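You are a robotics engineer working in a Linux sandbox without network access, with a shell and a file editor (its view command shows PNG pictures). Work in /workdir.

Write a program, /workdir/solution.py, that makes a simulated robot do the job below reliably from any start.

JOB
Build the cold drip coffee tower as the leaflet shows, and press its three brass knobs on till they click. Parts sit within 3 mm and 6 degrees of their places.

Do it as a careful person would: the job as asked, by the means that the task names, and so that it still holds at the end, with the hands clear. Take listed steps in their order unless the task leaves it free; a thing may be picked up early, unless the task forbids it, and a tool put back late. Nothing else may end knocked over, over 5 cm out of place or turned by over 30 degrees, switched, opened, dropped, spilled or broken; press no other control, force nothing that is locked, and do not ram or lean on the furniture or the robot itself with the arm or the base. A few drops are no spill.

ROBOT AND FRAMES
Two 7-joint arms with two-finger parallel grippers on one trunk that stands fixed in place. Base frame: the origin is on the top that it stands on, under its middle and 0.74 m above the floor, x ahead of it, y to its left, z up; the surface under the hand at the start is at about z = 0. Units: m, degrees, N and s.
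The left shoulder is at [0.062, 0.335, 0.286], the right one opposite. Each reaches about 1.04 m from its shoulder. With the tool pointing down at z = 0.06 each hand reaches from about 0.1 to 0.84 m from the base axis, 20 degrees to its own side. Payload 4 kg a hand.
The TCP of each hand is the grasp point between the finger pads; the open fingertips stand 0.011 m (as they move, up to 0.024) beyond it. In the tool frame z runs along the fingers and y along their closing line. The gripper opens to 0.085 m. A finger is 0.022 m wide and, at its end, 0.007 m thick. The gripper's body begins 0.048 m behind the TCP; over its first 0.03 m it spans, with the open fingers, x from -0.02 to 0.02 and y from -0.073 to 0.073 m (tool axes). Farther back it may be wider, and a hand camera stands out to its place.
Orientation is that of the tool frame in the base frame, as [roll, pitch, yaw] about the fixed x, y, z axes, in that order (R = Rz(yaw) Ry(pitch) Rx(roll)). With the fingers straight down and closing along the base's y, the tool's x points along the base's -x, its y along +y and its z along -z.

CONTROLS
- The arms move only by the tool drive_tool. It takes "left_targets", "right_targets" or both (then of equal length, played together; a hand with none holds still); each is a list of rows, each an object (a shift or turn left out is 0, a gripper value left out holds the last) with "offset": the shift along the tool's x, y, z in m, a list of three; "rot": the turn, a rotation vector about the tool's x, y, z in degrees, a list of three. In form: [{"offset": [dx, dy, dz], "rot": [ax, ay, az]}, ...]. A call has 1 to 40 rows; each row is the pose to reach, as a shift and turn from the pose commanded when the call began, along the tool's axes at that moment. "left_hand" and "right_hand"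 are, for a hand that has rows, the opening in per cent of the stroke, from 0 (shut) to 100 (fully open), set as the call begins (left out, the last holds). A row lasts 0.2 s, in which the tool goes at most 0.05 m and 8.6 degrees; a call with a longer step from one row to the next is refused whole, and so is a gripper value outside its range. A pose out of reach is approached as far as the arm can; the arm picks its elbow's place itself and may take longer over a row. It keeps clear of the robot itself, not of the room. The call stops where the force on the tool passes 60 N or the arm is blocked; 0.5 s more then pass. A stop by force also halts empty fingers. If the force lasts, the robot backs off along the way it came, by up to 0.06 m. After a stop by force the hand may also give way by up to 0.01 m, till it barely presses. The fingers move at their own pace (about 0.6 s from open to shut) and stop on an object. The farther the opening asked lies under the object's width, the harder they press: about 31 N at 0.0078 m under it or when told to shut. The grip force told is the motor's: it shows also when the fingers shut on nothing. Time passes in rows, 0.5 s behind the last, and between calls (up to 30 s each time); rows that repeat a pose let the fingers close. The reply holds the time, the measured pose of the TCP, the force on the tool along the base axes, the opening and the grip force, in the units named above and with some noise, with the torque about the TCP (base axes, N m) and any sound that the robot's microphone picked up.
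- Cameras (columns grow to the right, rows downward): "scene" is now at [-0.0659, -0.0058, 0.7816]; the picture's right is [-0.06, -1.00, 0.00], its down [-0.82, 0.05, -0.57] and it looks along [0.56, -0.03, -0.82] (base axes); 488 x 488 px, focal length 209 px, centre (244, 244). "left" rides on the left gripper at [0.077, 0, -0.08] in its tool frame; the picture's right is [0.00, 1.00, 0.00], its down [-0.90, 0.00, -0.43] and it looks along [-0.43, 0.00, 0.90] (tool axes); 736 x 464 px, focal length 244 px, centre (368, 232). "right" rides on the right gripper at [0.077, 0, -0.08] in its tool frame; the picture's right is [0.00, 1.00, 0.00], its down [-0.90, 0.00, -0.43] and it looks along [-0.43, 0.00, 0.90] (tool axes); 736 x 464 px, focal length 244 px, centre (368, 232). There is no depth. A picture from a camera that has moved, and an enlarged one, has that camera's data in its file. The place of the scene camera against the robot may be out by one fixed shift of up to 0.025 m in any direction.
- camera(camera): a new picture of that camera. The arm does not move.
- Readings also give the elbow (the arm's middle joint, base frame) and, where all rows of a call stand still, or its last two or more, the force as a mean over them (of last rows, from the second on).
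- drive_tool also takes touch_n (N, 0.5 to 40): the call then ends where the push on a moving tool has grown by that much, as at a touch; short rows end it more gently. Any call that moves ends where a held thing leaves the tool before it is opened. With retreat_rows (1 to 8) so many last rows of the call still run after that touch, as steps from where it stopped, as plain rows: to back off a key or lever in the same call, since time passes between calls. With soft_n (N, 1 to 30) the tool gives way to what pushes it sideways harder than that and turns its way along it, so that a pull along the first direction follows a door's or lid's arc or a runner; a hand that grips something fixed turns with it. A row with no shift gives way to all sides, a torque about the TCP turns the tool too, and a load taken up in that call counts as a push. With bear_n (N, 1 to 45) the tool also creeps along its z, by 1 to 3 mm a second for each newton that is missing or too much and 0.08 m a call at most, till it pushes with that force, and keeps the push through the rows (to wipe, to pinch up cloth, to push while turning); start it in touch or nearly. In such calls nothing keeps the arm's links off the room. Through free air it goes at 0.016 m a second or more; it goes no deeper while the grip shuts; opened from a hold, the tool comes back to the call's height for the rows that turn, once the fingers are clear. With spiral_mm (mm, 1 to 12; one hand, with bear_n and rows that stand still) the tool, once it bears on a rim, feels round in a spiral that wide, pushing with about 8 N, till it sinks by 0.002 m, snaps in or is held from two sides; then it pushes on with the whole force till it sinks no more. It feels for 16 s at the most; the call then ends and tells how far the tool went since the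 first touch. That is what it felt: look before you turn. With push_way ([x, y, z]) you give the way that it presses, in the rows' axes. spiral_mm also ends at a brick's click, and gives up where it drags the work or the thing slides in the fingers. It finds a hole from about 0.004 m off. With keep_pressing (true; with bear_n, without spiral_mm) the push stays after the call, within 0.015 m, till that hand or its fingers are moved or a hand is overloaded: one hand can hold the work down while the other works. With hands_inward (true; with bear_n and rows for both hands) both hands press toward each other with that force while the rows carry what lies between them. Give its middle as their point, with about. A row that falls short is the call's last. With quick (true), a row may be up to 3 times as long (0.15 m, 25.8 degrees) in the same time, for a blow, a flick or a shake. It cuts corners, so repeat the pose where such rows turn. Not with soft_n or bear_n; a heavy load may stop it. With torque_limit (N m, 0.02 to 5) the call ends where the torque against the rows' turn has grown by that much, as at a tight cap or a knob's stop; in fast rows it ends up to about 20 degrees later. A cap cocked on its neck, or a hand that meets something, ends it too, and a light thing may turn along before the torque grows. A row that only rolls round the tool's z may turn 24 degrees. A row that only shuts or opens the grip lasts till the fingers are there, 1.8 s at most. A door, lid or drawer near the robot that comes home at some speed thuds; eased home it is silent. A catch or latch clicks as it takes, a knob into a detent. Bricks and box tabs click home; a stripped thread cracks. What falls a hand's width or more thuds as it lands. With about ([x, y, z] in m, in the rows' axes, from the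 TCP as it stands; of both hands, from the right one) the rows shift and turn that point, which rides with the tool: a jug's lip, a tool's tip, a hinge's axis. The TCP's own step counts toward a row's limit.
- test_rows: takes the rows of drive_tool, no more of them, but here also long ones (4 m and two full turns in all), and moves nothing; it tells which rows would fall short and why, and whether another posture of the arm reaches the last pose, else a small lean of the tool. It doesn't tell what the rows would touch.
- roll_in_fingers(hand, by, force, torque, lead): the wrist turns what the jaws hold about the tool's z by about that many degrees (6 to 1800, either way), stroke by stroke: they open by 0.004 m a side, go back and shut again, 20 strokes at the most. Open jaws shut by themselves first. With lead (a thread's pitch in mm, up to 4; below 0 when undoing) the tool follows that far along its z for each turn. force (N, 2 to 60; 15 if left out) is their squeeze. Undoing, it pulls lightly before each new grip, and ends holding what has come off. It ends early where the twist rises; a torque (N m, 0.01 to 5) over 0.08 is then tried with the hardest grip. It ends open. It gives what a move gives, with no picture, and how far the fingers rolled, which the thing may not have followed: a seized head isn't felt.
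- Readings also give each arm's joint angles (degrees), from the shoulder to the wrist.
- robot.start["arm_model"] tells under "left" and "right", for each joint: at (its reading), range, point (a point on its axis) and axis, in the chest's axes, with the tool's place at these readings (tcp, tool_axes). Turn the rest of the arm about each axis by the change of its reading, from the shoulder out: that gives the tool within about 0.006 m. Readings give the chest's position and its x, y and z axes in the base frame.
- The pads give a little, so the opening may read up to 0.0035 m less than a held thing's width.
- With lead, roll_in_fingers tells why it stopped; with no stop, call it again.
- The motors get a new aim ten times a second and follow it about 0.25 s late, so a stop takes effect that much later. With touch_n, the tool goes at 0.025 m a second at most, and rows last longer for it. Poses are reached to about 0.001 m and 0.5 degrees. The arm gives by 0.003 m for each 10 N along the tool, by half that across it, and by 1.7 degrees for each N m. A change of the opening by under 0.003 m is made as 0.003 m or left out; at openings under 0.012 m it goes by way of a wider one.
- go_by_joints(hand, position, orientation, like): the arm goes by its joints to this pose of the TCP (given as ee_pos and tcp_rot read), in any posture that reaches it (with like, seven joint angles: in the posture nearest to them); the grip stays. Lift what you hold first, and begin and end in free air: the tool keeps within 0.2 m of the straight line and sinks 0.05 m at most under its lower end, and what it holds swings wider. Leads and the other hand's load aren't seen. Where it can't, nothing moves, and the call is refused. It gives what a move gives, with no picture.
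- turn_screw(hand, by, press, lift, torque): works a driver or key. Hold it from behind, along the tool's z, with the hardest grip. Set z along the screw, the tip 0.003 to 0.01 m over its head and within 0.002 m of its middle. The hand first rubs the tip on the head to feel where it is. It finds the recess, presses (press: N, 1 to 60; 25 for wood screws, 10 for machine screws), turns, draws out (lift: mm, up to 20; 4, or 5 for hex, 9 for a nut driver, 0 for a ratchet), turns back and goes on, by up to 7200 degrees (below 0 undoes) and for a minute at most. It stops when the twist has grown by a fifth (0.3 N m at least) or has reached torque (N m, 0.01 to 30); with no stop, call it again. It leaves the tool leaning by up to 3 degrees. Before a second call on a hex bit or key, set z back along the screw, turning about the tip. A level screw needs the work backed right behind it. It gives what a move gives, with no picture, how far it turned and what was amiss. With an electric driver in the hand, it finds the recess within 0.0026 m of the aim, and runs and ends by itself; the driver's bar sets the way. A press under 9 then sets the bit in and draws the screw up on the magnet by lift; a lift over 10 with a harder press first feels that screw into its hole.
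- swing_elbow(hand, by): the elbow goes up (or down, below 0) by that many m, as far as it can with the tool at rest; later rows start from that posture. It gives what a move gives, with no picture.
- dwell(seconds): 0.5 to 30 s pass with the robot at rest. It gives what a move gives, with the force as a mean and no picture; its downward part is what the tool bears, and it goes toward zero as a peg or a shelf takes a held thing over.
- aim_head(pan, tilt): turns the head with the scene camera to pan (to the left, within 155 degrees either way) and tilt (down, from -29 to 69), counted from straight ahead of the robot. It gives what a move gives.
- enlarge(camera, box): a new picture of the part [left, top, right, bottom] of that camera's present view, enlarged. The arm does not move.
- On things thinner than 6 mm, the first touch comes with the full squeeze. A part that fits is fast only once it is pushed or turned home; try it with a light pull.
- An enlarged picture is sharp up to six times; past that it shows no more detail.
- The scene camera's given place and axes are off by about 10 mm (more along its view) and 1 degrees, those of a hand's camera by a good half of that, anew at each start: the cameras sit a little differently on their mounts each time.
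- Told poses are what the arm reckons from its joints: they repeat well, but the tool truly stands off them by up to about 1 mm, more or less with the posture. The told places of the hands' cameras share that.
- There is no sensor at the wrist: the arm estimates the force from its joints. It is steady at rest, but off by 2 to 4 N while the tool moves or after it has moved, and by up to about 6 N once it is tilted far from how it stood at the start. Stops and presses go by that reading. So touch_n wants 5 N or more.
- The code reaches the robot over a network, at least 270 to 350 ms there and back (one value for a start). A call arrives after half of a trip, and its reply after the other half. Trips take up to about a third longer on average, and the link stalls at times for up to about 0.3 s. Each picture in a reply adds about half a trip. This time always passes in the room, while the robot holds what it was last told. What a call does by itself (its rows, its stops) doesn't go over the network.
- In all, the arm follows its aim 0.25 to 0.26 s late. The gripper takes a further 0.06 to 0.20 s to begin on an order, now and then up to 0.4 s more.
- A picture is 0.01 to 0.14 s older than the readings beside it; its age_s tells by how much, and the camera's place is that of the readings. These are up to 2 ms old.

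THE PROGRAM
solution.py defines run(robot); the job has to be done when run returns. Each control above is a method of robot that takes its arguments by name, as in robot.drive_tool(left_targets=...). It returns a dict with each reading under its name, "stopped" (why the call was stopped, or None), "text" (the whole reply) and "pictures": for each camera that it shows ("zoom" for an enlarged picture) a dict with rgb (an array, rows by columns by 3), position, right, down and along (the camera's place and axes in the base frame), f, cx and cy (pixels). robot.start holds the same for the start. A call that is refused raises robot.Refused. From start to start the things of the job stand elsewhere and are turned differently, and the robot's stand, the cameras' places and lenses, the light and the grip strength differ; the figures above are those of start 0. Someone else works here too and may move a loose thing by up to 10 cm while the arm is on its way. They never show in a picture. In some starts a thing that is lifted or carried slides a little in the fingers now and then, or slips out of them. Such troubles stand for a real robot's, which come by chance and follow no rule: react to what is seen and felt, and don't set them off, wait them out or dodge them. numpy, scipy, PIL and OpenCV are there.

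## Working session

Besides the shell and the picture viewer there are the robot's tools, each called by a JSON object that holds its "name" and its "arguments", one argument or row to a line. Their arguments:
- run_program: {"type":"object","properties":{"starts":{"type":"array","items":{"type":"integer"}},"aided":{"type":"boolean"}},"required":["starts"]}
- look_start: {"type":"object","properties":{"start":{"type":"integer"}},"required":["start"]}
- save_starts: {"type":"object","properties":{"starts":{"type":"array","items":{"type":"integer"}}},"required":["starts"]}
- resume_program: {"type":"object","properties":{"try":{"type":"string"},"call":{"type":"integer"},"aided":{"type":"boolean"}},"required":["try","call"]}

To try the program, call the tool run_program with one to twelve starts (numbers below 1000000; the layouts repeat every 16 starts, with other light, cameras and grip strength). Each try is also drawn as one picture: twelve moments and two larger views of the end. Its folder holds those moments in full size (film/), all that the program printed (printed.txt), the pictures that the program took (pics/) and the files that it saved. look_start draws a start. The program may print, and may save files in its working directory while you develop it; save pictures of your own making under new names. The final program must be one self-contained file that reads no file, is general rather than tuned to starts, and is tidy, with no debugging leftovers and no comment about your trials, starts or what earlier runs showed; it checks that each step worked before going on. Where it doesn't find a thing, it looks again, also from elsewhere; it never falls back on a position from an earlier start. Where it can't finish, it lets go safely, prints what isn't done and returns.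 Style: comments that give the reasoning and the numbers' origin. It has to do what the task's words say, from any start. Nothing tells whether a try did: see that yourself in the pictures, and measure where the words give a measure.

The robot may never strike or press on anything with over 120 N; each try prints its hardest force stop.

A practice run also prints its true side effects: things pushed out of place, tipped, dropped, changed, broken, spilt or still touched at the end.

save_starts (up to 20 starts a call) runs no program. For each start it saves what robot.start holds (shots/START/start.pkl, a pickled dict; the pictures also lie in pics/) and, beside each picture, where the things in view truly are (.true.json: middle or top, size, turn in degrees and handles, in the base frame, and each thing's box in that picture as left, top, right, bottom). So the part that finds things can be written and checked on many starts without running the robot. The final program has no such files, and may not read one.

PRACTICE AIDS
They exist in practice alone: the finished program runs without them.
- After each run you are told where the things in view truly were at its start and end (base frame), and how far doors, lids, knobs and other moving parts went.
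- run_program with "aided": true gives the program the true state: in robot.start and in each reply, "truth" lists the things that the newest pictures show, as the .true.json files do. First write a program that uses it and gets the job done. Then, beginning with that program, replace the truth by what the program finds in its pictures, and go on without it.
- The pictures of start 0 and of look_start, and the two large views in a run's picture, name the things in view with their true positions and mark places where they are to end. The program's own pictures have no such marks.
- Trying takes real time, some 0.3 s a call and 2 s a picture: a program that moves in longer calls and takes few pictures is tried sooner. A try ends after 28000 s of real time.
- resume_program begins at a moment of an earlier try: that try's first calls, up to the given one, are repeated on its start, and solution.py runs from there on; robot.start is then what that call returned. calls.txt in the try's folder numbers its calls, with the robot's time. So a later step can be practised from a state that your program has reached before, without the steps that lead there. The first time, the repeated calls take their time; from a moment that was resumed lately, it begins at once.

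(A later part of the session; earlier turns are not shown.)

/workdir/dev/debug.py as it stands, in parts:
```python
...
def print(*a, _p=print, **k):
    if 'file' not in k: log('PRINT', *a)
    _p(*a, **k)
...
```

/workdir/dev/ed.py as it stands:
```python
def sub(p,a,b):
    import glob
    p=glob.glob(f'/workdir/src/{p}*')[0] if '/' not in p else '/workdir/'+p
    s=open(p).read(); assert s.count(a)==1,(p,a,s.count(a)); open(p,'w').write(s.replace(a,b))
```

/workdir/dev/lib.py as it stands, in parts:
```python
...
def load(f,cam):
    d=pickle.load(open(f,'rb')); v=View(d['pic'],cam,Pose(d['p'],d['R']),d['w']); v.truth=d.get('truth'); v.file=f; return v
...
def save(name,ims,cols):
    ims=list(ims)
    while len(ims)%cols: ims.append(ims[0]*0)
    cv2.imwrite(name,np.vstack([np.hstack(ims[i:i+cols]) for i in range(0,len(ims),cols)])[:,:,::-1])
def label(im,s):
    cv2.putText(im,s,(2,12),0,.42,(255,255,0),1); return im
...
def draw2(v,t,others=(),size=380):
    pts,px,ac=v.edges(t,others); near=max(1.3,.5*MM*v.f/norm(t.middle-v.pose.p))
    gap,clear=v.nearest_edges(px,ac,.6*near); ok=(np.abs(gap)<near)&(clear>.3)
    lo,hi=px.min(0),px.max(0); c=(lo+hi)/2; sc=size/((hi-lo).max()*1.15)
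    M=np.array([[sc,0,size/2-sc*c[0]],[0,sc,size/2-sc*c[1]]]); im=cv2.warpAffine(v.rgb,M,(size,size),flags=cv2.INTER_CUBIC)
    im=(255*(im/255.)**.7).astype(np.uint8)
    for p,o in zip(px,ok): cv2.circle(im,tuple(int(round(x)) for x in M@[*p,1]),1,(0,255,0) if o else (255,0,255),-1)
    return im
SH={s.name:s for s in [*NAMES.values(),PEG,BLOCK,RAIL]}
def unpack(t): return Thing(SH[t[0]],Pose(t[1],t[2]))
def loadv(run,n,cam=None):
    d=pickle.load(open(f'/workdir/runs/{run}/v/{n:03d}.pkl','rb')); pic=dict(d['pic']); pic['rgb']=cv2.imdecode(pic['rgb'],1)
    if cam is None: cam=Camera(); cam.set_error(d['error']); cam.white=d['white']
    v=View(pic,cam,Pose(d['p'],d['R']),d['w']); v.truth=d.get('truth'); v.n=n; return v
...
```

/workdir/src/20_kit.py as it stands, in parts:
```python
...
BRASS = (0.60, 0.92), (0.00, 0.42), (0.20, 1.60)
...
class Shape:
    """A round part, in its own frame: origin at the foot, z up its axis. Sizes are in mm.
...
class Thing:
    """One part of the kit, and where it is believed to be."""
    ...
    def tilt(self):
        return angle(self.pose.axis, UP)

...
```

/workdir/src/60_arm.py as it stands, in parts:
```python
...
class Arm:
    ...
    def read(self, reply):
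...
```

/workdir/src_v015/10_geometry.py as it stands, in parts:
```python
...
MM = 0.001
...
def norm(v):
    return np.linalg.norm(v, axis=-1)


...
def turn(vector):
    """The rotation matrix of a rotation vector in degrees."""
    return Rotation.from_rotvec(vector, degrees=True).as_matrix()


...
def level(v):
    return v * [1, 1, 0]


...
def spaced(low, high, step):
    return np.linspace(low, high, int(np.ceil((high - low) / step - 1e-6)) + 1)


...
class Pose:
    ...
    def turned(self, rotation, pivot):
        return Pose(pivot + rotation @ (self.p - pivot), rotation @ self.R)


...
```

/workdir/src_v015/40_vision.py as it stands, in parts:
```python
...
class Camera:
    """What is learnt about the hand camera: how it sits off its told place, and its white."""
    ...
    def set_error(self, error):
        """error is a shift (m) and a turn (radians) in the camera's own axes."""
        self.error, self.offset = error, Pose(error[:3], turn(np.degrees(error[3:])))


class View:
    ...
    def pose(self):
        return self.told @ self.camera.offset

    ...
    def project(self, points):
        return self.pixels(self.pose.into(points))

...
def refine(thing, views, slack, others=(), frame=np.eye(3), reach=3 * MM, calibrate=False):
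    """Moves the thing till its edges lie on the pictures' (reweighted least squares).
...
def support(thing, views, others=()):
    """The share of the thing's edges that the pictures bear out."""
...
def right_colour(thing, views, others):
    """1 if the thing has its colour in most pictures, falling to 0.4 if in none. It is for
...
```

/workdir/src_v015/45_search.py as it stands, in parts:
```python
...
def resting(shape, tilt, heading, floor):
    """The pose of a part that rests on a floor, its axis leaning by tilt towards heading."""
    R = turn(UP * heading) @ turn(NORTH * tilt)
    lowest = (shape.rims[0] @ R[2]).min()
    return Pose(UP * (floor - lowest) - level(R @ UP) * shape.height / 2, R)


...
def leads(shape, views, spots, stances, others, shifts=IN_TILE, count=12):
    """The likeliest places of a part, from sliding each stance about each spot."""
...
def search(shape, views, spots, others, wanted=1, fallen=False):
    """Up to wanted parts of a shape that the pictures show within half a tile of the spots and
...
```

```bash
cd /workdir; tail -25 runs/016_start54/log.txt | cut -c1-200; for s in 57 59 60 61 62 63; do echo "== $s"; grep -E "=====|CASE|SKIP|heard" runs/016_start$s/log.txt | grep -A6 -E "===== (cup|beaker)" | cut -c1-250 | tr -s ' '; done
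```

```text
[ 498.2]   #175 drive 18 {} -> [311.1 137.2  83.7] F [0.5, 0.3, 0.2] w 0.0 q [ 30  59 -60  86  53  66  40] ez 0.51 
[ 498.2] FIT8 [66] 0.86 moved [ 1.4 -0.4 -0.2] knob [310.9 136.2  18. ] tilt 0.3 err [-88.1  -7.8   0. ] true tilt 0
[ 502.2]   #177 drive 13 {'touch_n': 8, 'right_hand': 40.0} -> [311.3 135.4  36.6] F [-0.3, 0.6, -0.3] w 34.0 q [ 32  62 -57  88  56  61  38] ez 0.49 
[ 503.8]   #178 drive 2 {'right_hand': 0.0} -> [311.4 135.7  36.8] F [-0.1, 0.9, -1.2] w 18.0 q [ 32  62 -57  88  56  61  38] ez 0.49 
[ 505.2]   #179 drive 3 {} -> [312.  135.7 102.8] F [0.6, -0.3, -2.0] w 18.0 q [ 30  57 -62  85  52  68  41] ez 0.52 
[ 506.9]   #180 drive 2 {'right_hand': 30.6} -> [311.5 135.5 122.3] F [0.1, 0.3, -2.0] w 26.0 q [ 30  56 -62  84  50  70  42] ez 0.53 
[ 508.7]   #181 drive 3 {'right_hand': 0.0} -> [311.4 135.4 122.2] F [0.1, 0.3, -2.0] w 0.0 q [ 30  56 -62  84  50  70  42] ez 0.53 
[ 515.2]   #182 drive 27 {} -> [311.4 135.8 208.7] F [-0.7, 1.2, -1.9] w 0.0 q [ 46  37 -28  77  18  70 -90] ez 0.62 
[ 516.8]   #183 drive 4 {} -> [311.4 135.  260. ] F [0.7, -0.5, -0.3] w 0.0 q [  47   35  -27   71   15   78 -100] ez 0.63 
[ 521.6]   #185 drive 17 {} -> [311.8 135.  259.8] F [0.4, 0.0, -1.0] w 0.0 q [ 37  40 -47  70  28  81 -20] ez 0.61 
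[ 526.4]   #187 drive 17 {} -> [311.1 135.8 259.9] F [1.0, 0.8, -1.5] w 0.0 q [ 31  48 -68  70  43  88  60] ez 0.57 
[ 526.4] ===== bowl
[ 532.3]   #189 drive 20 {} -> [427.8  73.7 139.5] F [1.3, 0.2, -1.7] w 0.0 q [ 26  48 -42  78  32  67 -21] ez 0.57 
[ 532.3] FIT9 [70] 0.86 moved [ 0.7 -0.4 -0.1] bowl [427.9  72.9  45.7] tilt 0.1 err [-0.1 -1.1 -0.3] true tilt 0
[ 537.3]   #191 drive 18 {'touch_n': 8, 'right_hand': 87.1} -> [428.2  72.2  73.4] F [1.3, 0.8, -0.2] w 74.4 q [ 27  52 -39  82  35  58 -23] ez 0.55 
[ 539.4]   #192 drive 2 {'right_hand': 0.0} -> [428.4  72.4  73. ] F [0.2, 0.9, -0.5] w 57.6 q [ 27  52 -38  82  35  58 -23] ez 0.55 
[ 540.9]   #193 drive 3 {} -> [428.2  71.6 146.3] F [0.2, -0.8, -3.8] w 57.6 q [ 25  47 -42  78  32  67 -21] ez 0.57 
[ 542.1]   #194 drive 2 {'right_hand': 77.6} -> [428.4  72.5 167. ] F [0.4, 0.0, -2.5] w 66.0 q [ 26  46 -43  76  31  70 -20] ez 0.58 
[ 543.9]   #195 drive 3 {'right_hand': 0.0} -> [428.1  72.1 166.7] F [0.5, 0.5, -0.9] w 0.0 q [ 26  46 -42  76  31  70 -20] ez 0.58 
[ 548.5]   #196 drive 18 {} -> [427.6  72.6 259. ] F [-0.8, 0.7, -1.4] w 0.0 q [ 37  36 -20  67  12  79 -98] ez 0.63 
[ 553.3]   #198 drive 17 {} -> [428.5  71.6 260.2] F [0.2, 0.0, -2.4] w 0.0 q [ 26  40 -43  67  26  82 -18] ez 0.61 
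[ 558.1]   #200 drive 17 {} -> [427.8  72.5 260. ] F [1.0, -0.5, -2.4] w 0.0 q [ 21  47 -62  66  40  88  64] ez 0.58 
[ 564.6]   #202 drive 25 {} -> [443.8  33.6 200.5] F [-0.8, 1.1, -1.4] w 0.0 q [ 30  37 -24  78  15  68 -75] ez 0.62 
[ 567.0]   #203 drive 8 {} -> [447.   24.4 200. ] F [-0.4, 0.4, -0.9] w 0.0 q [  34   35  -14   79    9   67 -111] ez 0.63 
[ 572.4]   #205 drive 20 {} -> [457.3 105.2 199.4] F [-1.4, -0.6, -0.7] w 0.0 q [ 31  48 -38  62  28  78 -17] ez 0.57 
== 57
[ 73.0] ===== cup
[ 120.6] #39 drive 3 {'right_hand': 0.0} -> [ 809.8 -177.8 156.2] F [-0.7, -0.7, 0.5] w 0.0 q [ 3 60 -24 44 21 60 1] ez 0.5 heard: crash
[ 156.0] CASE 21 cup dropped cup 0.074 away 50203.717406980926 {'name': 'amber grounds cup', 'centre': [-27.713, -41.492, -60.717], 'size': [0.054, 0.054, 0.062], 'yaw': 174.0, 'tilt': 42, 'foot_top_z': [-60.762, -60.672]}
[ 156.0] ===== short post
[ 173.1] #58 drive 2 {'right_hand': 28.2} -> [283. -22.7 226.4] F [-0.9, -0.7, 0.3] w 23.5 q [ 18 22 -48 104 18 62 18] ez 0.68 heard: thud
[ 210.0] CASE 28 short post dropped short post 0.117 away 1.7999999999999996 {'name': 'short post', 'centre': [0.283, -0.021, 0.061], 'size': [0.016, 0.016, 0.106], 'yaw': 140.0, 'tilt': 0, 'foot_top_z': [0.008, 0.114]}
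[ 210.0] ===== short post
--
[ 876.6] ===== beaker
[ 893.4] #320 drive 2 {'right_hand': 75.3} -> [ 592.7 -229.5 208.6] F [-1.2, -0.7, -0.9] w 64.5 q [ 8 36 -5 74 4 70 7] ez 0.62 heard: thud
[ 930.9] CASE 119 long post dropped beaker 0.109 away 103.80871832365527 {'name': 'long post', 'centre': [0.585, -0.333, 0.071], 'size': [0.016, 0.016, 0.125], 'yaw': 138.0, 'tilt': 8, 'foot_top_z': [0.008, 0.134]}
[ 952.4] CASE 122 beaker dropped beaker 0.109 away 78.805139426309 {'name': 'coffee beaker', 'centre': [0.641, -0.292, 0.036], 'size': [0.056, 0.056, 0.084], 'yaw': 15.0, 'tilt': 90, 'foot_top_z': [-0.004, 0.075]}
[ 952.4] ===== long post
[1013.9] CASE 129 long post dropped long post 0.056 away 1.4866068747318437 {'name': 'long post', 'centre': [0.626, -0.364, 0.071], 'size': [0.016, 0.016, 0.125], 'yaw': 136.0, 'tilt': 0, 'foot_top_z': [0.008, 0.133]}
== 59
[ 788.3] ===== cup
[ 808.9] #288 drive 2 {'right_hand': 72.9} -> [ 811.7 -187.2 139.7] F [-1.3, 0.6, -1.3] w 62.0 q [ -1 62 -37 46 38 60 -17] ez 0.48 heard: crash
[ 846.9] CASE 108 cup dropped cup 0.056 away 50182.41683707551 {'name': 'amber grounds cup', 'centre': [-27.688, -41.492, -60.739], 'size': [0.054, 0.054, 0.062], 'yaw': 135.0, 'tilt': 89, 'foot_top_z': [-60.776, -60.703]}
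[ 846.9] ===== beaker
[ 901.2] CASE 115 beaker dropped beaker 0.05 away 6.001666435249463 {'name': 'coffee beaker', 'centre': [0.665, -0.085, 0.05], 'size': [0.056, 0.056, 0.084], 'yaw': 112.0, 'tilt': 0, 'foot_top_z': [0.008, 0.092]}
[ 901.2] ===== long post
[ 955.3] CASE 122 long post dropped long post 0.078 away 0.640312423743249 {'name': 'long post', 'centre': [0.548, -0.286, 0.071], 'size': [0.016, 0.016, 0.125], 'yaw': 135.0, 'tilt': 0, 'foot_top_z': [0.008, 0.133]}
[ 955.3] ===== short post
[1014.2] CASE 129 short post dropped short post 0.086 away 0.5999999999999894 {'name': 'short post', 'centre': [0.283, -0.021, 0.061], 'size': [0.016, 0.016, 0.106], 'yaw': 126.0, 'tilt': 0, 'foot_top_z': [0.008, 0.114]}
[1036.1] CASE 132 knob dropped short post 0.086 away 31.880401503117877 {'name': 'brass knob', 'centre': [0.308, -0.002, 0.017], 'size': [0.018, 0.018, 0.019], 'yaw': -95.0, 'tilt': 90, 'foot_top_z': [0.005, 0.029]}
== 60
[ 749.7] ===== beaker
[ 804.1] CASE 105 beaker dropped beaker 0.08 away 1.0000000000000286 {'name': 'coffee beaker', 'centre': [0.648, -0.04, 0.05], 'size': [0.056, 0.056, 0.084], 'yaw': -18.0, 'tilt': 0, 'foot_top_z': [0.008, 0.092]}
[ 804.1] ===== cup
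[ 821.1] #299 drive 2 {'right_hand': 72.9} -> [ 793.3 -149.6 162.4] F [0.1, -0.8, -1.6] w 61.9 q [ 1 62 -30 38 17 67 34] ez 0.48 heard: crash
[ 859.4] CASE 112 cup dropped cup 0.079 away 50229.824203753684 {'name': 'amber grounds cup', 'centre': [-27.704, -41.513, -60.71], 'size': [0.054, 0.054, 0.062], 'yaw': 82.0, 'tilt': 13, 'foot_top_z': [-60.746, -60.673]}
[ 859.4] ===== bowl
[ 874.8] #319 drive 2 {'right_hand': 77.6} -> [481.1 63.5 193.7] F [-0.7, -1.4, -1.9] w 66.1 q [ 30 44 -26 66 19 74 -15] ez 0.59 heard: thud
[ 911.4] CASE 119 bowl dropped bowl 0.098 away 1.5524174696260065 {'name': 'blue water bowl', 'centre': [0.481, 0.062, 0.046], 'size': [0.058, 0.058, 0.076], 'yaw': 137.0, 'tilt': 0, 'foot_top_z': [0.008, 0.084]}
[ 911.4] ===== shelf
== 61
[ 303.0] ===== cup
[ 318.3] #118 drive 2 {'right_hand': 72.9} -> [ 752.3 -176.6 169.6] F [1.5, -0.1, -0.2] w 62.4 q [ 6 57 -21 43 20 73 -11] ez 0.52 heard: thud
[ 320.1] #119 drive 3 {'right_hand': 0.0} -> [ 752.4 -177.1 169. ] F [1.5, -0.1, -0.2] w 0.0 q [ 6 57 -21 43 20 73 -11] ez 0.52 heard: crash
[ 359.3] CASE 49 cup dropped cup 0.085 away 50230.60191327593 {'name': 'amber grounds cup', 'centre': [-27.766, -41.527, -60.736], 'size': [0.054, 0.054, 0.062], 'yaw': 100.0, 'tilt': 82, 'foot_top_z': [-60.77, -60.702]}
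[ 359.3] ===== short post
[ 374.2] #138 drive 2 {'right_hand': 28.2} -> [172.3 17.8 207.7] F [-0.3, 0.5, -0.7] w 24.4 q [ 31 24 -55 108 22 60 -5] ez 0.67 heard: thud
[ 409.7] CASE 56 short post dropped short post 0.099 away 1.0630145812734497 {'name': 'short post', 'centre': [0.173, 0.017, 0.061], 'size': [0.016, 0.016, 0.106], 'yaw': 127.0, 'tilt': 0, 'foot_top_z': [0.008, 0.114]}
--
[ 598.1] ===== beaker
[ 651.1] CASE 88 beaker dropped beaker 0.093 away 67.55627283975932 {'name': 'coffee beaker', 'centre': [0.647, -0.132, 0.037], 'size': [0.056, 0.056, 0.084], 'yaw': -176.0, 'tilt': 88, 'foot_top_z': [0.002, 0.072]}
[ 679.6] CASE 91 sieve dropped beaker 0.093 away 115.96314069565382 {'name': 'spreader sieve', 'centre': [0.649, -0.182, 0.037], 'size': [0.045, 0.045, 0.058], 'yaw': 147.0, 'tilt': 0, 'foot_top_z': [0.008, 0.066]}
[ 679.6] ===== shelf
[ 731.2] CASE 98 shelf dropped shelf 0.076 away 26.593232221751457 {'name': 'tower shelf', 'centre': [0.199, 0.151, 0.027], 'size': [0.124, 0.096, 0.01], 'yaw': 135.0, 'tilt': 0, 'foot_top_z': [0.022, 0.032]}
[ 731.2] ===== knob
[ 748.2] SKIP knob the fingers did not get hold of it
== 62
[ 198.0] ===== beaker
[ 220.9] #78 drive 2 {'right_hand': 75.3} -> [ 653.1 -111.7 194.3] F [0.1, 0.5, -0.2] w 64.0 q [ 13 52 -20 49 16 82 -8] ez 0.55 heard: thud
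[ 222.8] #79 drive 3 {'right_hand': 0.0} -> [ 653.1 -111.2 193.7] F [0.0, 0.5, -0.2] w 0.0 q [ 13 52 -20 49 16 82 -8] ez 0.55 heard: crash
[ 257.2] CASE 35 beaker dropped beaker 0.095 away 49283.25544898591 {'name': 'coffee beaker', 'centre': [-27.065, -40.861, -60.766], 'size': [0.056, 0.056, 0.084], 'yaw': -61.0, 'tilt': 128, 'foot_top_z': [-60.818, -60.714]}
[ 257.2] ===== bowl
[ 312.5] CASE 42 bowl dropped bowl 0.052 away 0.7810249675906656 {'name': 'blue water bowl', 'centre': [0.434, 0.012, 0.046], 'size': [0.058, 0.058, 0.076], 'yaw': 147.0, 'tilt': 0, 'foot_top_z': [0.008, 0.084]}
[ 312.5] ===== shelf
--
[ 746.5] ===== cup
[ 797.7] CASE 105 cup dropped cup 0.057 away 1.4560219778560652 {'name': 'amber grounds cup', 'centre': [0.644, -0.22, 0.039], 'size': [0.054, 0.054, 0.062], 'yaw': 37.0, 'tilt': 0, 'foot_top_z': [0.008, 0.07]}
[ 797.7] ===== long post
[ 814.6] #299 drive 2 {'right_hand': 28.2} -> [ 589.7 -398.1 204.1] F [1.2, 0.6, -0.8] w 24.3 q [-32 44 -48 76 32 74 -26] ez 0.59 heard: thud
[ 850.8] CASE 112 long post dropped long post 0.083 away 0.824621125123549 {'name': 'long post', 'centre': [0.59, -0.399, 0.071], 'size': [0.016, 0.016, 0.125], 'yaw': 143.0, 'tilt': 0, 'foot_top_z': [0.008, 0.133]}
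[ 850.8] ===== knob
[ 870.0] #320 drive 2 {'right_hand': 30.6} -> [267.3 -21.4 166. ] F [1.2, 1.1, 0.2] w 26.4 q [ 15 44 -67 101 36 74 -43] ez 0.59 heard: thud
== 63
[ 323.8] ===== cup
[ 381.8] CASE 49 cup dropped cup 0.052 away 1.7262676501631855 {'name': 'amber grounds cup', 'centre': [0.457, -0.246, 0.039], 'size': [0.054, 0.054, 0.062], 'yaw': -167.0, 'tilt': 0, 'foot_top_z': [0.008, 0.07]}
[ 381.8] ===== beaker
[ 400.0] #140 drive 2 {'right_hand': 75.3} -> [700.9 -55.6 203.9] F [0.4, 0.0, -1.1] w 64.0 q [ 9 58 -44 44 38 78 -8] ez 0.52 heard: crash, thud
[ 437.3] CASE 56 beaker dropped beaker 0.106 away 49237.11310789859 {'name': 'coffee beaker', 'centre': [-27.002, -40.76, -60.746], 'size': [0.056, 0.056, 0.084], 'yaw': -18.0, 'tilt': 98, 'foot_top_z': [-60.79, -60.702]}
[ 437.3] ===== short post
[ 491.0] CASE 63 short post dropped short post 0.091 away 0.8062257748298832 {'name': 'short post', 'centre': [0.322, -0.06, 0.061], 'size': [0.016, 0.016, 0.106], 'yaw': 124.0, 'tilt': 0, 'foot_top_z': [0.008, 0.114]}
[ 491.0] ===== knob
[ 510.4] #181 drive 2 {'right_hand': 30.6} -> [390.6 41.3 171.7] F [0.2, -0.8, -2.3] w 25.9 q [ 38 34 -16 88 9 60 -96] ez 0.64 heard: thud
```

```bash
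cd /workdir; grep -h CASE runs/016*/log.txt | wc -l; for r in runs/016*; do grep -h -A2 CASE $r/log.txt | python3 -c "
import sys,re
L=sys.stdin.read().split('\n')
for i,l in enumerate(L):
    m=re.search(r'CASE (\d+) (.*) dropped (.*) ([\d.]+) away ([\d.]+) .*centre.: (\[.*?\]).*tilt.: (\d+)',l)
    if m and (int(m.group(7))>3 or float(m.group(5))>15): print('$r'[-2:],m.group(1),m.group(2),'<-',m.group(3),m.group(4),'away',round(float(m.group(5))),m.group(6),'tilt',m.group(7),'|',re.sub(r'\s+',' ',L[i+2])[:90])
"; done
```

```text
187
52 21 cup <- cup 0.083 away 62 [0.698, -0.067, 0.035] tilt 90 |  0.60 cup [698. -66.5 35.2] tilt 90.1 err [0. 0.5 0.2] true tilt 90
52 28 shelf <- shelf 0.055 away 27 [0.754, -0.333, 0.027] tilt 0 |  0.76 shelf [ 753.8 -332.7 27.8] tilt 0.5 err [-0.2 0.3 0.8] true tilt 0
52 60 shelf <- shelf 0.072 away 26 [0.271, 0.15, 0.027] tilt 0 |  0.79 shelf [270.7 150.2 27.7] tilt 0.2 err [-0.3 0.2 0.7] true tilt 0
52 116 needle <- needle 0.111 away 3 [0.405, -0.005, 0.045] tilt 4 |  0.72 needle [405.7 -3. 45.3] tilt 5.9 err [0.7 2. 0.3] true tilt 4
53 56 shelf <- shelf 0.114 away 26 [0.269, 0.15, 0.027] tilt 0 |  0.84 shelf [269.2 149.5 26.9] tilt 0.2 err [ 0.2 -0.5 -0.1] true tilt 0
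53 84 shelf <- shelf 0.107 away 26 [0.755, -0.336, 0.027] tilt 0 |  0.82 shelf [ 754.8 -335.5 26.5] tilt 0.4 err [-0.2 0.5 -0.5] true tilt 0
54 21 beaker <- beaker 0.1 away 35 [0.467, -0.356, 0.046] tilt 55 |  0.39 beaker [ 469.3 -329.3 22.9] tilt 94.3 err [ 2.3 26.7 -23.1] true tilt 55
54 49 sieve <- sieve 0.117 away 560 [1.042, 0.424, -0.711] tilt 0 | [ 376.8] ===== cup
54 63 shelf <- shelf 0.057 away 26 [0.717, -0.299, 0.027] tilt 0 |  0.79 shelf [ 715.7 -298.8 26.9] tilt 0.7 err [-1.3 0.2 -0.1] true tilt 0
55 24 lid <- long post 0.074 away 520 [0.37, 0.203, 0.022] tilt 0 | [ 177.6] ===== shelf
55 31 shelf <- shelf 0.086 away 27 [0.754, -0.334, 0.027] tilt 0 |  0.78 shelf [ 754.6 -334.6 27.4] tilt 0.3 err [ 0.6 -0.6 0.4] true tilt 0
55 49 bowl <- bowl 0.091 away 86 [0.353, 0.016, 0.037] tilt 90 |  0.53 bowl [353.3 15.7 36.8] tilt 90.0 err [ 0.3 -0.3 -0.2] true tilt 90
55 84 shelf <- shelf 0.108 away 26 [0.269, 0.15, 0.027] tilt 0 |  0.81 shelf [269.7 150.2 27.5] tilt 0.3 err [0.7 0.2 0.5] true tilt 0
55 112 sieve <- sieve 0.075 away 99 [0.452, -0.363, 0.014] tilt 106 |  0.63 sieve [ 452.3 -363.2 15. ] tilt 106.2 err [ 0.3 -0.2 1. ] true tilt 106
56 53 beaker <- long post 0.108 away 323 [0.575, -0.077, 0.05] tilt 0 |  0.68 beaker [575.6 -77.3 42.9] tilt 173.3 err [ 0.6 -0.3 -7.1] true tilt 0
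56 74 shelf <- shelf 0.106 away 26 [0.235, 0.116, 0.027] tilt 0 |  0.84 shelf [235.5 115.7 27.6] tilt 0.2 err [ 0.5 -0.3 0.6] true tilt 0
56 109 shelf <- shelf 0.084 away 25 [0.716, -0.37, 0.027] tilt 0 |  0.85 shelf [ 716.4 -370.7 27.3] tilt 0.6 err [ 0.4 -0.7 0.3] true tilt 0
57 21 cup <- cup 0.074 away 50204 [-27.713, -41.492, -60.717] tilt 42 | [ 156.0] ===== short post
57 42 bowl <- bowl 0.106 away 66 [0.538, 0.028, 0.037] tilt 90 |  0.64 bowl [538.1 27.6 37.6] tilt 89.8 err [ 0.1 -0.4 0.6] true tilt 90
57 49 needle <- needle 0.098 away 1 [0.407, -0.005, 0.045] tilt 4 |  0.77 needle [408.1 -5.4 46.6] tilt 4.1 err [ 1.1 -0.4 1.6] true tilt 4
57 56 shelf <- shelf 0.103 away 28 [0.271, 0.151, 0.027] tilt 0 |  0.84 shelf [270.7 150.5 27.5] tilt 0.2 err [-0.3 -0.5 0.5] true tilt 0
57 84 shelf <- shelf 0.061 away 27 [0.754, -0.334, 0.027] tilt 0 |  0.83 shelf [ 754.5 -334.5 27.9] tilt 0.4 err [ 0.5 -0.5 0.9] true tilt 0
57 119 long post <- beaker 0.109 away 104 [0.585, -0.333, 0.071] tilt 8 |  0.89 long post [ 585.3 -334.2 71.6] tilt 7.9 err [ 0.3 -1.2 0.6] true tilt 8
57 122 beaker <- beaker 0.109 away 79 [0.641, -0.292, 0.036] tilt 90 |  0.62 beaker [ 640. -293.3 36.6] tilt 90.5 err [-1. -1.3 0.6] true tilt 90
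58 21 shelf <- shelf 0.087 away 27 [0.2, 0.149, 0.027] tilt 0 |  0.82 shelf [198.8 148.7 27.8] tilt 0.3 err [-1.2 -0.3 0.8] true tilt 0
58 63 needle <- needle 0.115 away 2 [0.336, -0.002, 0.045] tilt 5 |  0.75 needle [334.8 -1.2 46. ] tilt 4.4 err [-1.2 0.8 1. ] true tilt 5
58 112 sieve <- sieve 0.089 away 71 [0.432, -0.355, 0.014] tilt 106 |  0.72 sieve [ 431.8 -353.6 14.1] tilt 106.0 err [-0.2 1.4 0.1] true tilt 106
58 126 shelf <- shelf 0.112 away 27 [0.684, -0.333, 0.027] tilt 0 |  0.84 shelf [ 684.3 -331.3 27.8] tilt 0.5 err [0.3 1.7 0.8] true tilt 0
59 56 knob <- knob 0.105 away 24 [0.301, -0.02, 0.017] tilt 90 |  0.63 knob [302.8 -20. 15.3] tilt 98.6 err [ 1.8 0. -1.7] true tilt 90
59 66 knob <- knob 0.118 away 214 [0.301, -0.02, 0.017] tilt 90 | [ 505.9] ===== shelf
59 73 shelf <- shelf 0.071 away 27 [0.27, 0.151, 0.027] tilt 0 |  0.81 shelf [269.9 151.7 27.2] tilt 0.2 err [-0.1 0.7 0.2] true tilt 0
59 80 short post <- short post 0.093 away 161 [0.193, -0.134, 0.008] tilt 90 |  0.79 short post [ 193.5 -133. 7.7] tilt 90.5 err [ 0.5 1. -0.3] true tilt 90
59 101 shelf <- shelf 0.07 away 26 [0.754, -0.333, 0.027] tilt 0 |  0.82 shelf [ 754.9 -332.3 28. ] tilt 0.5 err [0.9 0.7 1. ] true tilt 0
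59 108 cup <- cup 0.056 away 50182 [-27.688, -41.492, -60.739] tilt 89 | [ 846.9] ===== beaker
59 132 knob <- short post 0.086 away 32 [0.308, -0.002, 0.017] tilt 90 |  0.55 knob [308.6 -1.8 9.8] tilt 176.6 err [ 0.6 0.2 -7.2] true tilt 90
60 35 knob <- knob 0.058 away 23 [0.4, -0.032, 0.017] tilt 90 |  0.56 knob [399.5 -33.2 10. ] tilt 175.0 err [-0.5 -1.2 -7. ] true tilt 90
60 56 shelf <- shelf 0.064 away 27 [0.271, 0.15, 0.027] tilt 0 |  0.78 shelf [270.4 150.5 28.2] tilt 0.6 err [-0.6 0.5 1.2] true tilt 0
60 112 cup <- cup 0.079 away 50230 [-27.704, -41.513, -60.71] tilt 13 | [ 859.4] ===== bowl
60 126 shelf <- shelf 0.087 away 26 [0.753, -0.333, 0.027] tilt 0 |  0.76 shelf [ 752.5 -332.6 27.6] tilt 0.3 err [-0.5 0.4 0.6] true tilt 0
61 49 cup <- cup 0.085 away 50231 [-27.766, -41.527, -60.736] tilt 82 | [ 359.3] ===== short post
61 88 beaker <- beaker 0.093 away 68 [0.647, -0.132, 0.037] tilt 88 |  0.53 beaker [ 646.9 -132.2 35. ] tilt 87.9 err [-0.1 -0.2 -2. ] true tilt 88
61 91 sieve <- beaker 0.093 away 116 [0.649, -0.182, 0.037] tilt 0 |  0.78 sieve [ 649. -181.7 37.6] tilt 0.5 err [0. 0.3 0.6] true tilt 0
61 98 shelf <- shelf 0.076 away 27 [0.199, 0.151, 0.027] tilt 0 |  0.81 shelf [198.4 151.4 28.1] tilt 0.2 err [-0.6 0.4 1.1] true tilt 0
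61 106 shelf <- shelf 0.115 away 25 [0.681, -0.335, 0.027] tilt 0 |  0.81 shelf [ 681. -335.3 28.4] tilt 0.5 err [-0. -0.3 1.4] true tilt 0
61 109 knob <- shelf 0.115 away 518 [0.269, -0.019, 0.018] tilt 0 | [ 829.1] ===== needle
62 28 shelf <- shelf 0.081 away 26 [0.235, 0.114, 0.027] tilt 0 |  0.78 shelf [234.2 113.9 27.7] tilt 0.1 err [-0.8 -0.1 0.7] true tilt 0
62 35 beaker <- beaker 0.095 away 49283 [-27.065, -40.861, -60.766] tilt 128 | [ 257.2] ===== bowl
62 49 shelf <- shelf 0.081 away 26 [0.718, -0.37, 0.027] tilt 0 |  0.80 shelf [ 718.1 -369.7 27.3] tilt 0.3 err [0.1 0.3 0.3] true tilt 0
62 70 short post <- short post 0.062 away 8 [0.203, -0.014, 0.062] tilt 8 |  0.81 short post [202. -13.9 62.2] tilt 8.0 err [-1. 0.1 0.2] true tilt 8
62 80 short post <- short post 0.087 away 55 [0.209, -0.018, 0.061] tilt 0 |  0.78 short post [208.1 -17.6 61.5] tilt 0.2 err [-0.9 0.4 0.5] true tilt 0
62 87 long post <- long post 0.105 away 10 [0.556, -0.353, 0.071] tilt 9 |  0.76 long post [ 556. -352.9 71.3] tilt 8.8 err [-0. 0.1 0.3] true tilt 9
62 98 needle <- needle 0.088 away 2 [0.369, -0.038, 0.045] tilt 4 |  0.71 needle [368.4 -38.6 45.2] tilt 3.6 err [-0.6 -0.6 0.2] true tilt 4
62 119 knob <- knob 0.109 away 35 [0.302, -0.017, 0.018] tilt 180 |  0.72 knob [301. -16.9 19.8] tilt 1.5 err [-1. 0.1 1.8] true tilt 180
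62 126 long post <- long post 0.102 away 63 [0.498, -0.259, 0.029] tilt 78 |  0.62 long post [ 488.9 -265.9 7.6] tilt 81.9 err [ -9.1 -6.9 -21.4] true tilt 78
62 133 knob <- knob 0.086 away 36 [0.254, 0.026, 0.018] tilt 180 |  0.71 knob [253.3 26. 20.4] tilt 1.7 err [-0.7 -0. 2.4] true tilt 180
63 28 shelf <- shelf 0.076 away 25 [0.754, -0.336, 0.027] tilt 0 |  0.81 shelf [ 754.3 -335.6 27.3] tilt 0.4 err [0.3 0.4 0.3] true tilt 0
63 42 shelf <- shelf 0.111 away 27 [0.271, 0.15, 0.027] tilt 0 |  0.83 shelf [271.1 149.7 27.3] tilt 0.1 err [ 0.1 -0.3 0.3] true tilt 0
63 56 beaker <- beaker 0.106 away 49237 [-27.002, -40.76, -60.746] tilt 98 | [ 437.3] ===== short post
63 77 sieve <- sieve 0.078 away 17 [0.823, -0.157, 0.035] tilt 22 |  0.80 sieve [ 823.2 -156.7 34.8] tilt 20.8 err [ 0.2 0.3 -0.2] true tilt 22
63 126 needle <- needle 0.117 away 2 [0.406, -0.002, 0.045] tilt 4 |  0.83 needle [405.3 -1.8 45.8] tilt 3.7 err [-0.7 0.2 0.8] true tilt 4
```

```bash
cd /workdir; ls runs/016_start54; cat runs/016_start54/printed.txt | tail; tail -3 runs/016_start54/calls.txt; grep -h END runs/016*/log.txt; free -m; df -h /workdir | tail -1; du -sh runs; dmesg 2>/dev/null | tail -3; cat /sys/fs/cgroup/memory.events 2>/dev/null; cat /sys/fs/cgroup/memory.max
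```

```text
calls.txt
film
film.png
log.txt
pics
printed.txt
solution.py
v
205 572.4 s drive_tool
206 572.8 s enlarge
207 577.9 s drive_tool
[1032.3] END cpu 104.312737191 MB 379
[ 994.0] END cpu 97.656522294 MB 376
[1028.5] END cpu 113.160366376 MB 378
[ 963.1] END cpu 96.752474837 MB 376
[1021.2] END cpu 105.427214303 MB 376
[ 984.1] END cpu 100.228323187 MB 377
[1047.1] END cpu 102.769745445 MB 375
[ 975.6] END cpu 99.006858858 MB 373
[ 935.1] END cpu 104.967150066 MB 378
[1039.3] END cpu 110.963627847 MB 376
[ 987.4] END cpu 99.683634401 MB 377
               total        used        free      shared  buff/cache   available
Mem:            3984         349        3330          13         536        3635
Swap:              0           0           0
/dev/vda        252G  5.4G   76G   7% /
4.0G	runscat: /sys/fs/cgroup/memory.max: No such file or directory
```

```bash
cd /workdir/dev; OMP_NUM_THREADS=1 python3 - <<'E'
from lib import *
ims=[]
for s,n in ((59,56),(59,132),(60,35),(62,119),(62,133),(54,21),(62,126),(61,109)):
    c=pickle.load(open(f'/workdir/runs/016_start{s}/v/case{n:03d}.pkl','rb'))
    for k in c['close']:
        v=loadv(f'016_start{s}',k); p=v.project(np.array(c['truth']['centre'])); h=232 if c['shape']!='knob' else 100
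        im=cv2.getRectSubPix(v.rgb,(2*h,2*h),tuple(map(float,p)))
        ims.append(label(cv2.resize(im,(250,250),interpolation=cv2.INTER_AREA if h>125 else cv2.INTER_CUBIC),f"{s}:{k} tilt {c['truth']['tilt']} {v.f/norm(v.pose.p-c['truth']['centre'])/1e3:.1f}px/mm"))
save('/workdir/pics/a.png',ims,6)
E
```

```text
(no output)
```

View /workdir/pics/a.png

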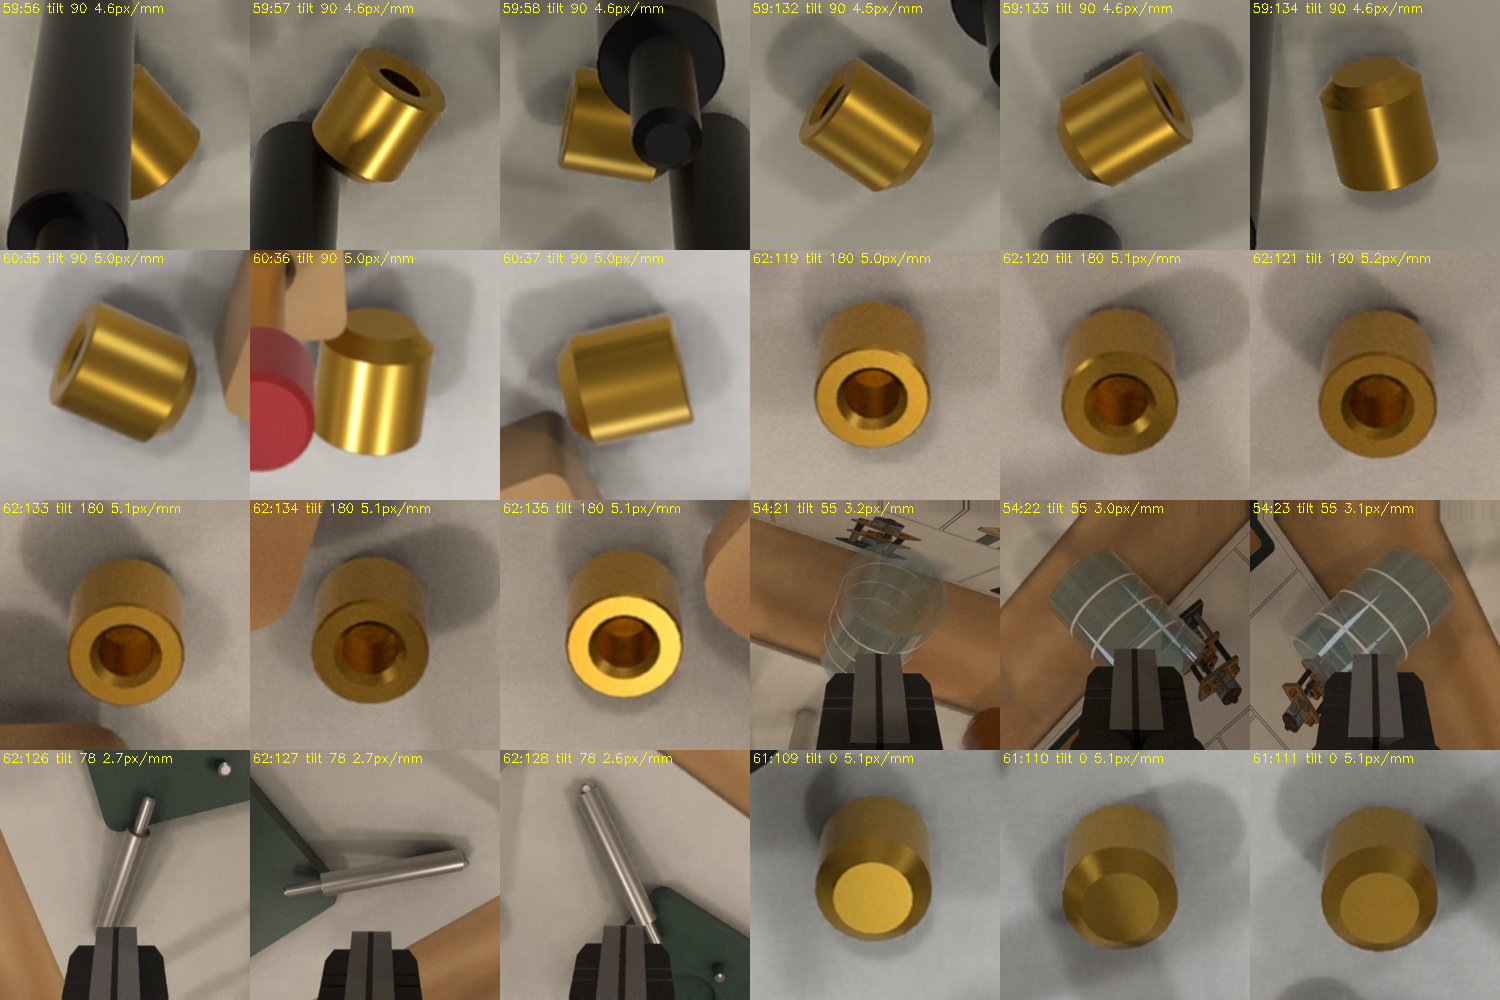

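```bash
cd /workdir; cat > /tmp/e2.py <<'E'
import sys; sys.path.insert(0,'/workdir/dev')
from ed import sub
sub('40','''        1 long by any clear edge, faint or strong, and near 0 in plain or tangled places."""
        xx, yy, xy = (cv2.GaussianBlur((a * b).sum(2), (0, 0), 2.0) for a, b in
                      ((self.dx, self.dx), (self.dy, self.dy), (self.dx, self.dy)))
''','''        1 long by any clear edge, faint or strong, and near 0 in plain or tangled places. Detail
        under 0.8 mm is smoothed away, so that a part need be placed to 2 mm only to match."""
        coarse = max(0.8 * MM * self.f / self.told.p[2], 1.01)
        dx, dy = (coarse * cv2.GaussianBlur(slope, (0, 0), 0.8 * np.sqrt(coarse ** 2 - 1))
                  for slope in (self.dx, self.dy))
        xx, yy, xy = (cv2.GaussianBlur((a * b).sum(2), (0, 0), 2 * coarse)
                      for a, b in ((dx, dx), (dy, dy), (dx, dy)))
''')
sub('20',"""KNOB = Shape('knob', BRASS, [(9, 0, 16)], [(6, 19)], grips=[(18, 0, 16, 13.5)], fallen=(90, 180))""",
"""KNOB = Shape('knob', BRASS, [(9, 0, 16)], [(6, 19), (5.2, 0), (4.1, 0.2)],
             grips=[(18, 0, 16, 13.5)], fallen=(90, 135, 180))""")
E
python3 /tmp/e2.py; cd dev; cat > t20.py <<'E'
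from lib import *
import time
def case(s,n,run='016'):
    c=pickle.load(open(f'/workdir/runs/{run}_start{s}/v/case{n:03d}.pkl','rb')); cam=Camera(); cam.set_error(c['error']); cam.white=c['white']
    c['V']=[loadv(f'{run}_start{s}',k,cam) for k in c['close']]; c['O']=[unpack(o) for o in c['others']]; c['H']=[unpack(o) for o in c['holders']]; c['S']=SH[c['shape']]; c['c']=np.array(c['truth']['centre']); c['cam']=cam
    c['W']=lambda:[loadv(f'{run}_start{s}',k,cam) for k in c['wide']]
    return c
def cases(hard=True):
    for f in sorted(glob.glob('/workdir/runs/016_start*/v/case*.pkl')):
        t=pickle.load(open(f,'rb'))['truth']
        if t['centre'][2]>0 and (t['tilt']>6)==hard: yield int(f.split('start')[1][:2]),int(f[-7:-4])
def every_stance(shape):
    step=np.clip(0.7/shape.height,6,20)
    return [resting(shape,tilt,h,4*MM) for tilt in spaced(0,180,step) for h in spaced(0,360,step/(np.sin(np.radians(tilt))+1e-3))[1:]]
def flipped(t): return Thing(t.shape,t.pose.turned(turn(t.pose.R[:,0]*180),t.middle))
if __name__=='__main__':
  rng=np.random.default_rng(0)
  for s,n in cases():
    c=case(s,n); S=c['S']
    if not S.round: continue
    t0=time.time(); place=c['c']+level(rng.normal(size=3))*.004
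    st=every_stance(S)
    L=leads(S,c['V'],[place],st,c['O'],count=8); t1=time.time(); R=[]
    for i,t in enumerate(L):
        for t in (t,flipped(t)):
            refine(t,c['V'],[.01,.01,.01,15,15,15],c['O'],reach=4*MM); refine(t,c['V'],[.01,.01,.01,15,15,15],c['O'],reach=2*MM)
            m=support(t,c['V'],c['O'])*right_colour(t,c['V'],c['O'])
            R.append((m,norm(t.middle-c['c'])<.003 and abs(t.tilt-c['truth']['tilt'])<8,i,t))
    R.sort(key=lambda r:-r[0])
    print(s,n,S.name,c['truth']['tilt'],len(st),f'{t1-t0:.1f}s {time.time()-t1:.1f}s',' '.join(f"{m:.2f}{'+' if ok else '-'}({i},{t.tilt:.0f})" for m,ok,i,t in R[:7]))
E
OMP_NUM_THREADS=1 python3 t20.py
```

```text
52 21 cup 90 334 5.7s 5.9s 0.71+(2,90) 0.45-(0,96) 0.41-(1,87) 0.36-(3,102) 0.35-(6,70) 0.35-(4,95) 0.32-(5,92)
54 21 beaker 55 618 9.9s 6.1s 0.69+(1,55) 0.67+(0,55) 0.58-(0,125) 0.56-(1,125) 0.55-(4,126) 0.37-(4,46) 0.35-(6,18)
55 49 bowl 90 510 8.3s 5.4s 0.67+(0,90) 0.40-(3,74) 0.37-(2,72) 0.34-(4,103) 0.34-(1,89) 0.33-(6,63) 0.33-(7,101)
55 112 sieve 106 294 2.6s 4.7s 0.76+(0,105) 0.34-(2,149) 0.32-(3,107) 0.32-(1,147) 0.30-(5,132) 0.30-(4,142) 0.30-(6,113)
57 42 bowl 90 510 7.6s 5.6s 0.75+(0,90) 0.43-(2,103) 0.42-(4,93) 0.41-(1,81) 0.39-(5,85) 0.38-(3,108) 0.36-(6,71)
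57 119 long post 8 1165 13.2s 3.2s 0.81+(2,8) 0.80+(1,8) 0.79+(0,8) 0.70-(1,172) 0.67-(0,172) 0.65-(2,172) 0.35-(4,171)
57 122 beaker 90 618 8.2s 5.0s 0.62+(1,90) 0.62+(0,90) 0.57-(0,90) 0.57-(1,90) 0.57-(5,90) 0.54-(2,89) 0.51-(3,90)
58 112 sieve 106 294 2.1s 4.0s 0.66+(0,105) 0.45-(1,107) 0.36-(2,127) 0.36-(4,106) 0.33-(5,157) 0.32-(3,126) 0.29-(6,140)
59 56 knob 90 108 1.0s 1.2s 0.71-(2,77) 0.71-(0,77) 0.52-(0,102) 0.51-(2,102) 0.47-(1,66) 0.46-(1,110)
59 66 knob 90 108 1.2s 0.0s 
59 80 short post 90 993 7.1s 3.8s 0.72+(5,90) 0.72+(1,90) 0.72+(0,90) 0.60-(7,90) 0.59-(2,90) 0.44+(0,87) 0.44+(1,87)
59 132 knob 90 108 1.0s 2.4s 0.54+(0,97) 0.52+(2,96) 0.52-(1,73) 0.51-(1,95) 0.51-(2,75) 0.50-(0,76) 0.36-(5,73)
60 35 knob 90 108 1.1s 3.0s 0.50-(2,67) 0.50-(1,70) 0.50-(0,69) 0.46-(0,96) 0.46-(1,95) 0.40-(2,102) 0.34-(3,108)
61 88 beaker 88 618 8.1s 5.3s 0.61+(1,88) 0.61-(1,92) 0.61-(0,92) 0.59+(0,87) 0.56-(6,93) 0.55-(4,92) 0.51-(2,87)
62 70 short post 8 993 7.3s 4.0s 0.89+(2,8) 0.89+(0,8) 0.88+(1,8) 0.85-(1,172) 0.84-(2,172) 0.84-(0,172) 0.35-(6,10)
62 87 long post 9 1165 14.8s 4.3s 0.81+(0,9) 0.80+(1,9) 0.80+(2,9) 0.63-(0,171) 0.63-(1,171) 0.62-(2,171) 0.37-(4,5)
62 119 knob 180 108 1.2s 3.6s 0.84+(1,179) 0.83+(0,179) 0.82+(2,179) 0.76-(2,1) 0.76-(0,1) 0.75-(1,1) 0.37-(3,121)
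62 126 long post 78 1165 15.2s 4.1s 0.45-(2,104) 0.45-(1,82) 0.44-(7,102) 0.40-(6,90) 0.39-(0,112) 0.37-(4,59) 0.36-(3,120)
62 133 knob 180 108 1.1s 3.3s 0.86+(1,179) 0.85+(0,179) 0.84+(2,179) 0.76-(2,2) 0.76-(1,1) 0.75-(0,2) 0.41-(4,128)
63 77 sieve 22 294 2.5s 4.6s 0.76+(0,22) 0.76+(1,22) 0.75+(3,22) 0.32-(4,66) 0.31-(7,46) 0.30-(2,48) 0.29-(5,27)
```

```bash
cd /workdir/dev; cat > t21.py <<'E'
from t20 import *
ims=[]
for s,n in ((59,132),(60,35),(62,126),(61,88)):
    c=case(s,n); S=c['S']; L=leads(S,c['V'],[c['c']],every_stance(S),c['O'],count=3); R=[]
    for t in L:
        for t in (t,flipped(t)):
            refine(t,c['V'],[.01,.01,.01,15,15,15],c['O'],reach=4*MM); refine(t,c['V'],[.01,.01,.01,15,15,15],c['O'],reach=2*MM)
            R.append((support(t,c['V'],c['O']),t))
    m,t=max(R,key=lambda r:r[0])
    ims+=[label(draw2(v,t,c['O'],330),f'{s}:{v.n} {m:.2f} tilt {t.tilt:.0f}') for v in c['V']]
save('/workdir/pics/a.png',ims,3)
E
OMP_NUM_THREADS=1 python3 t21.py
```

```text
(no output)
```

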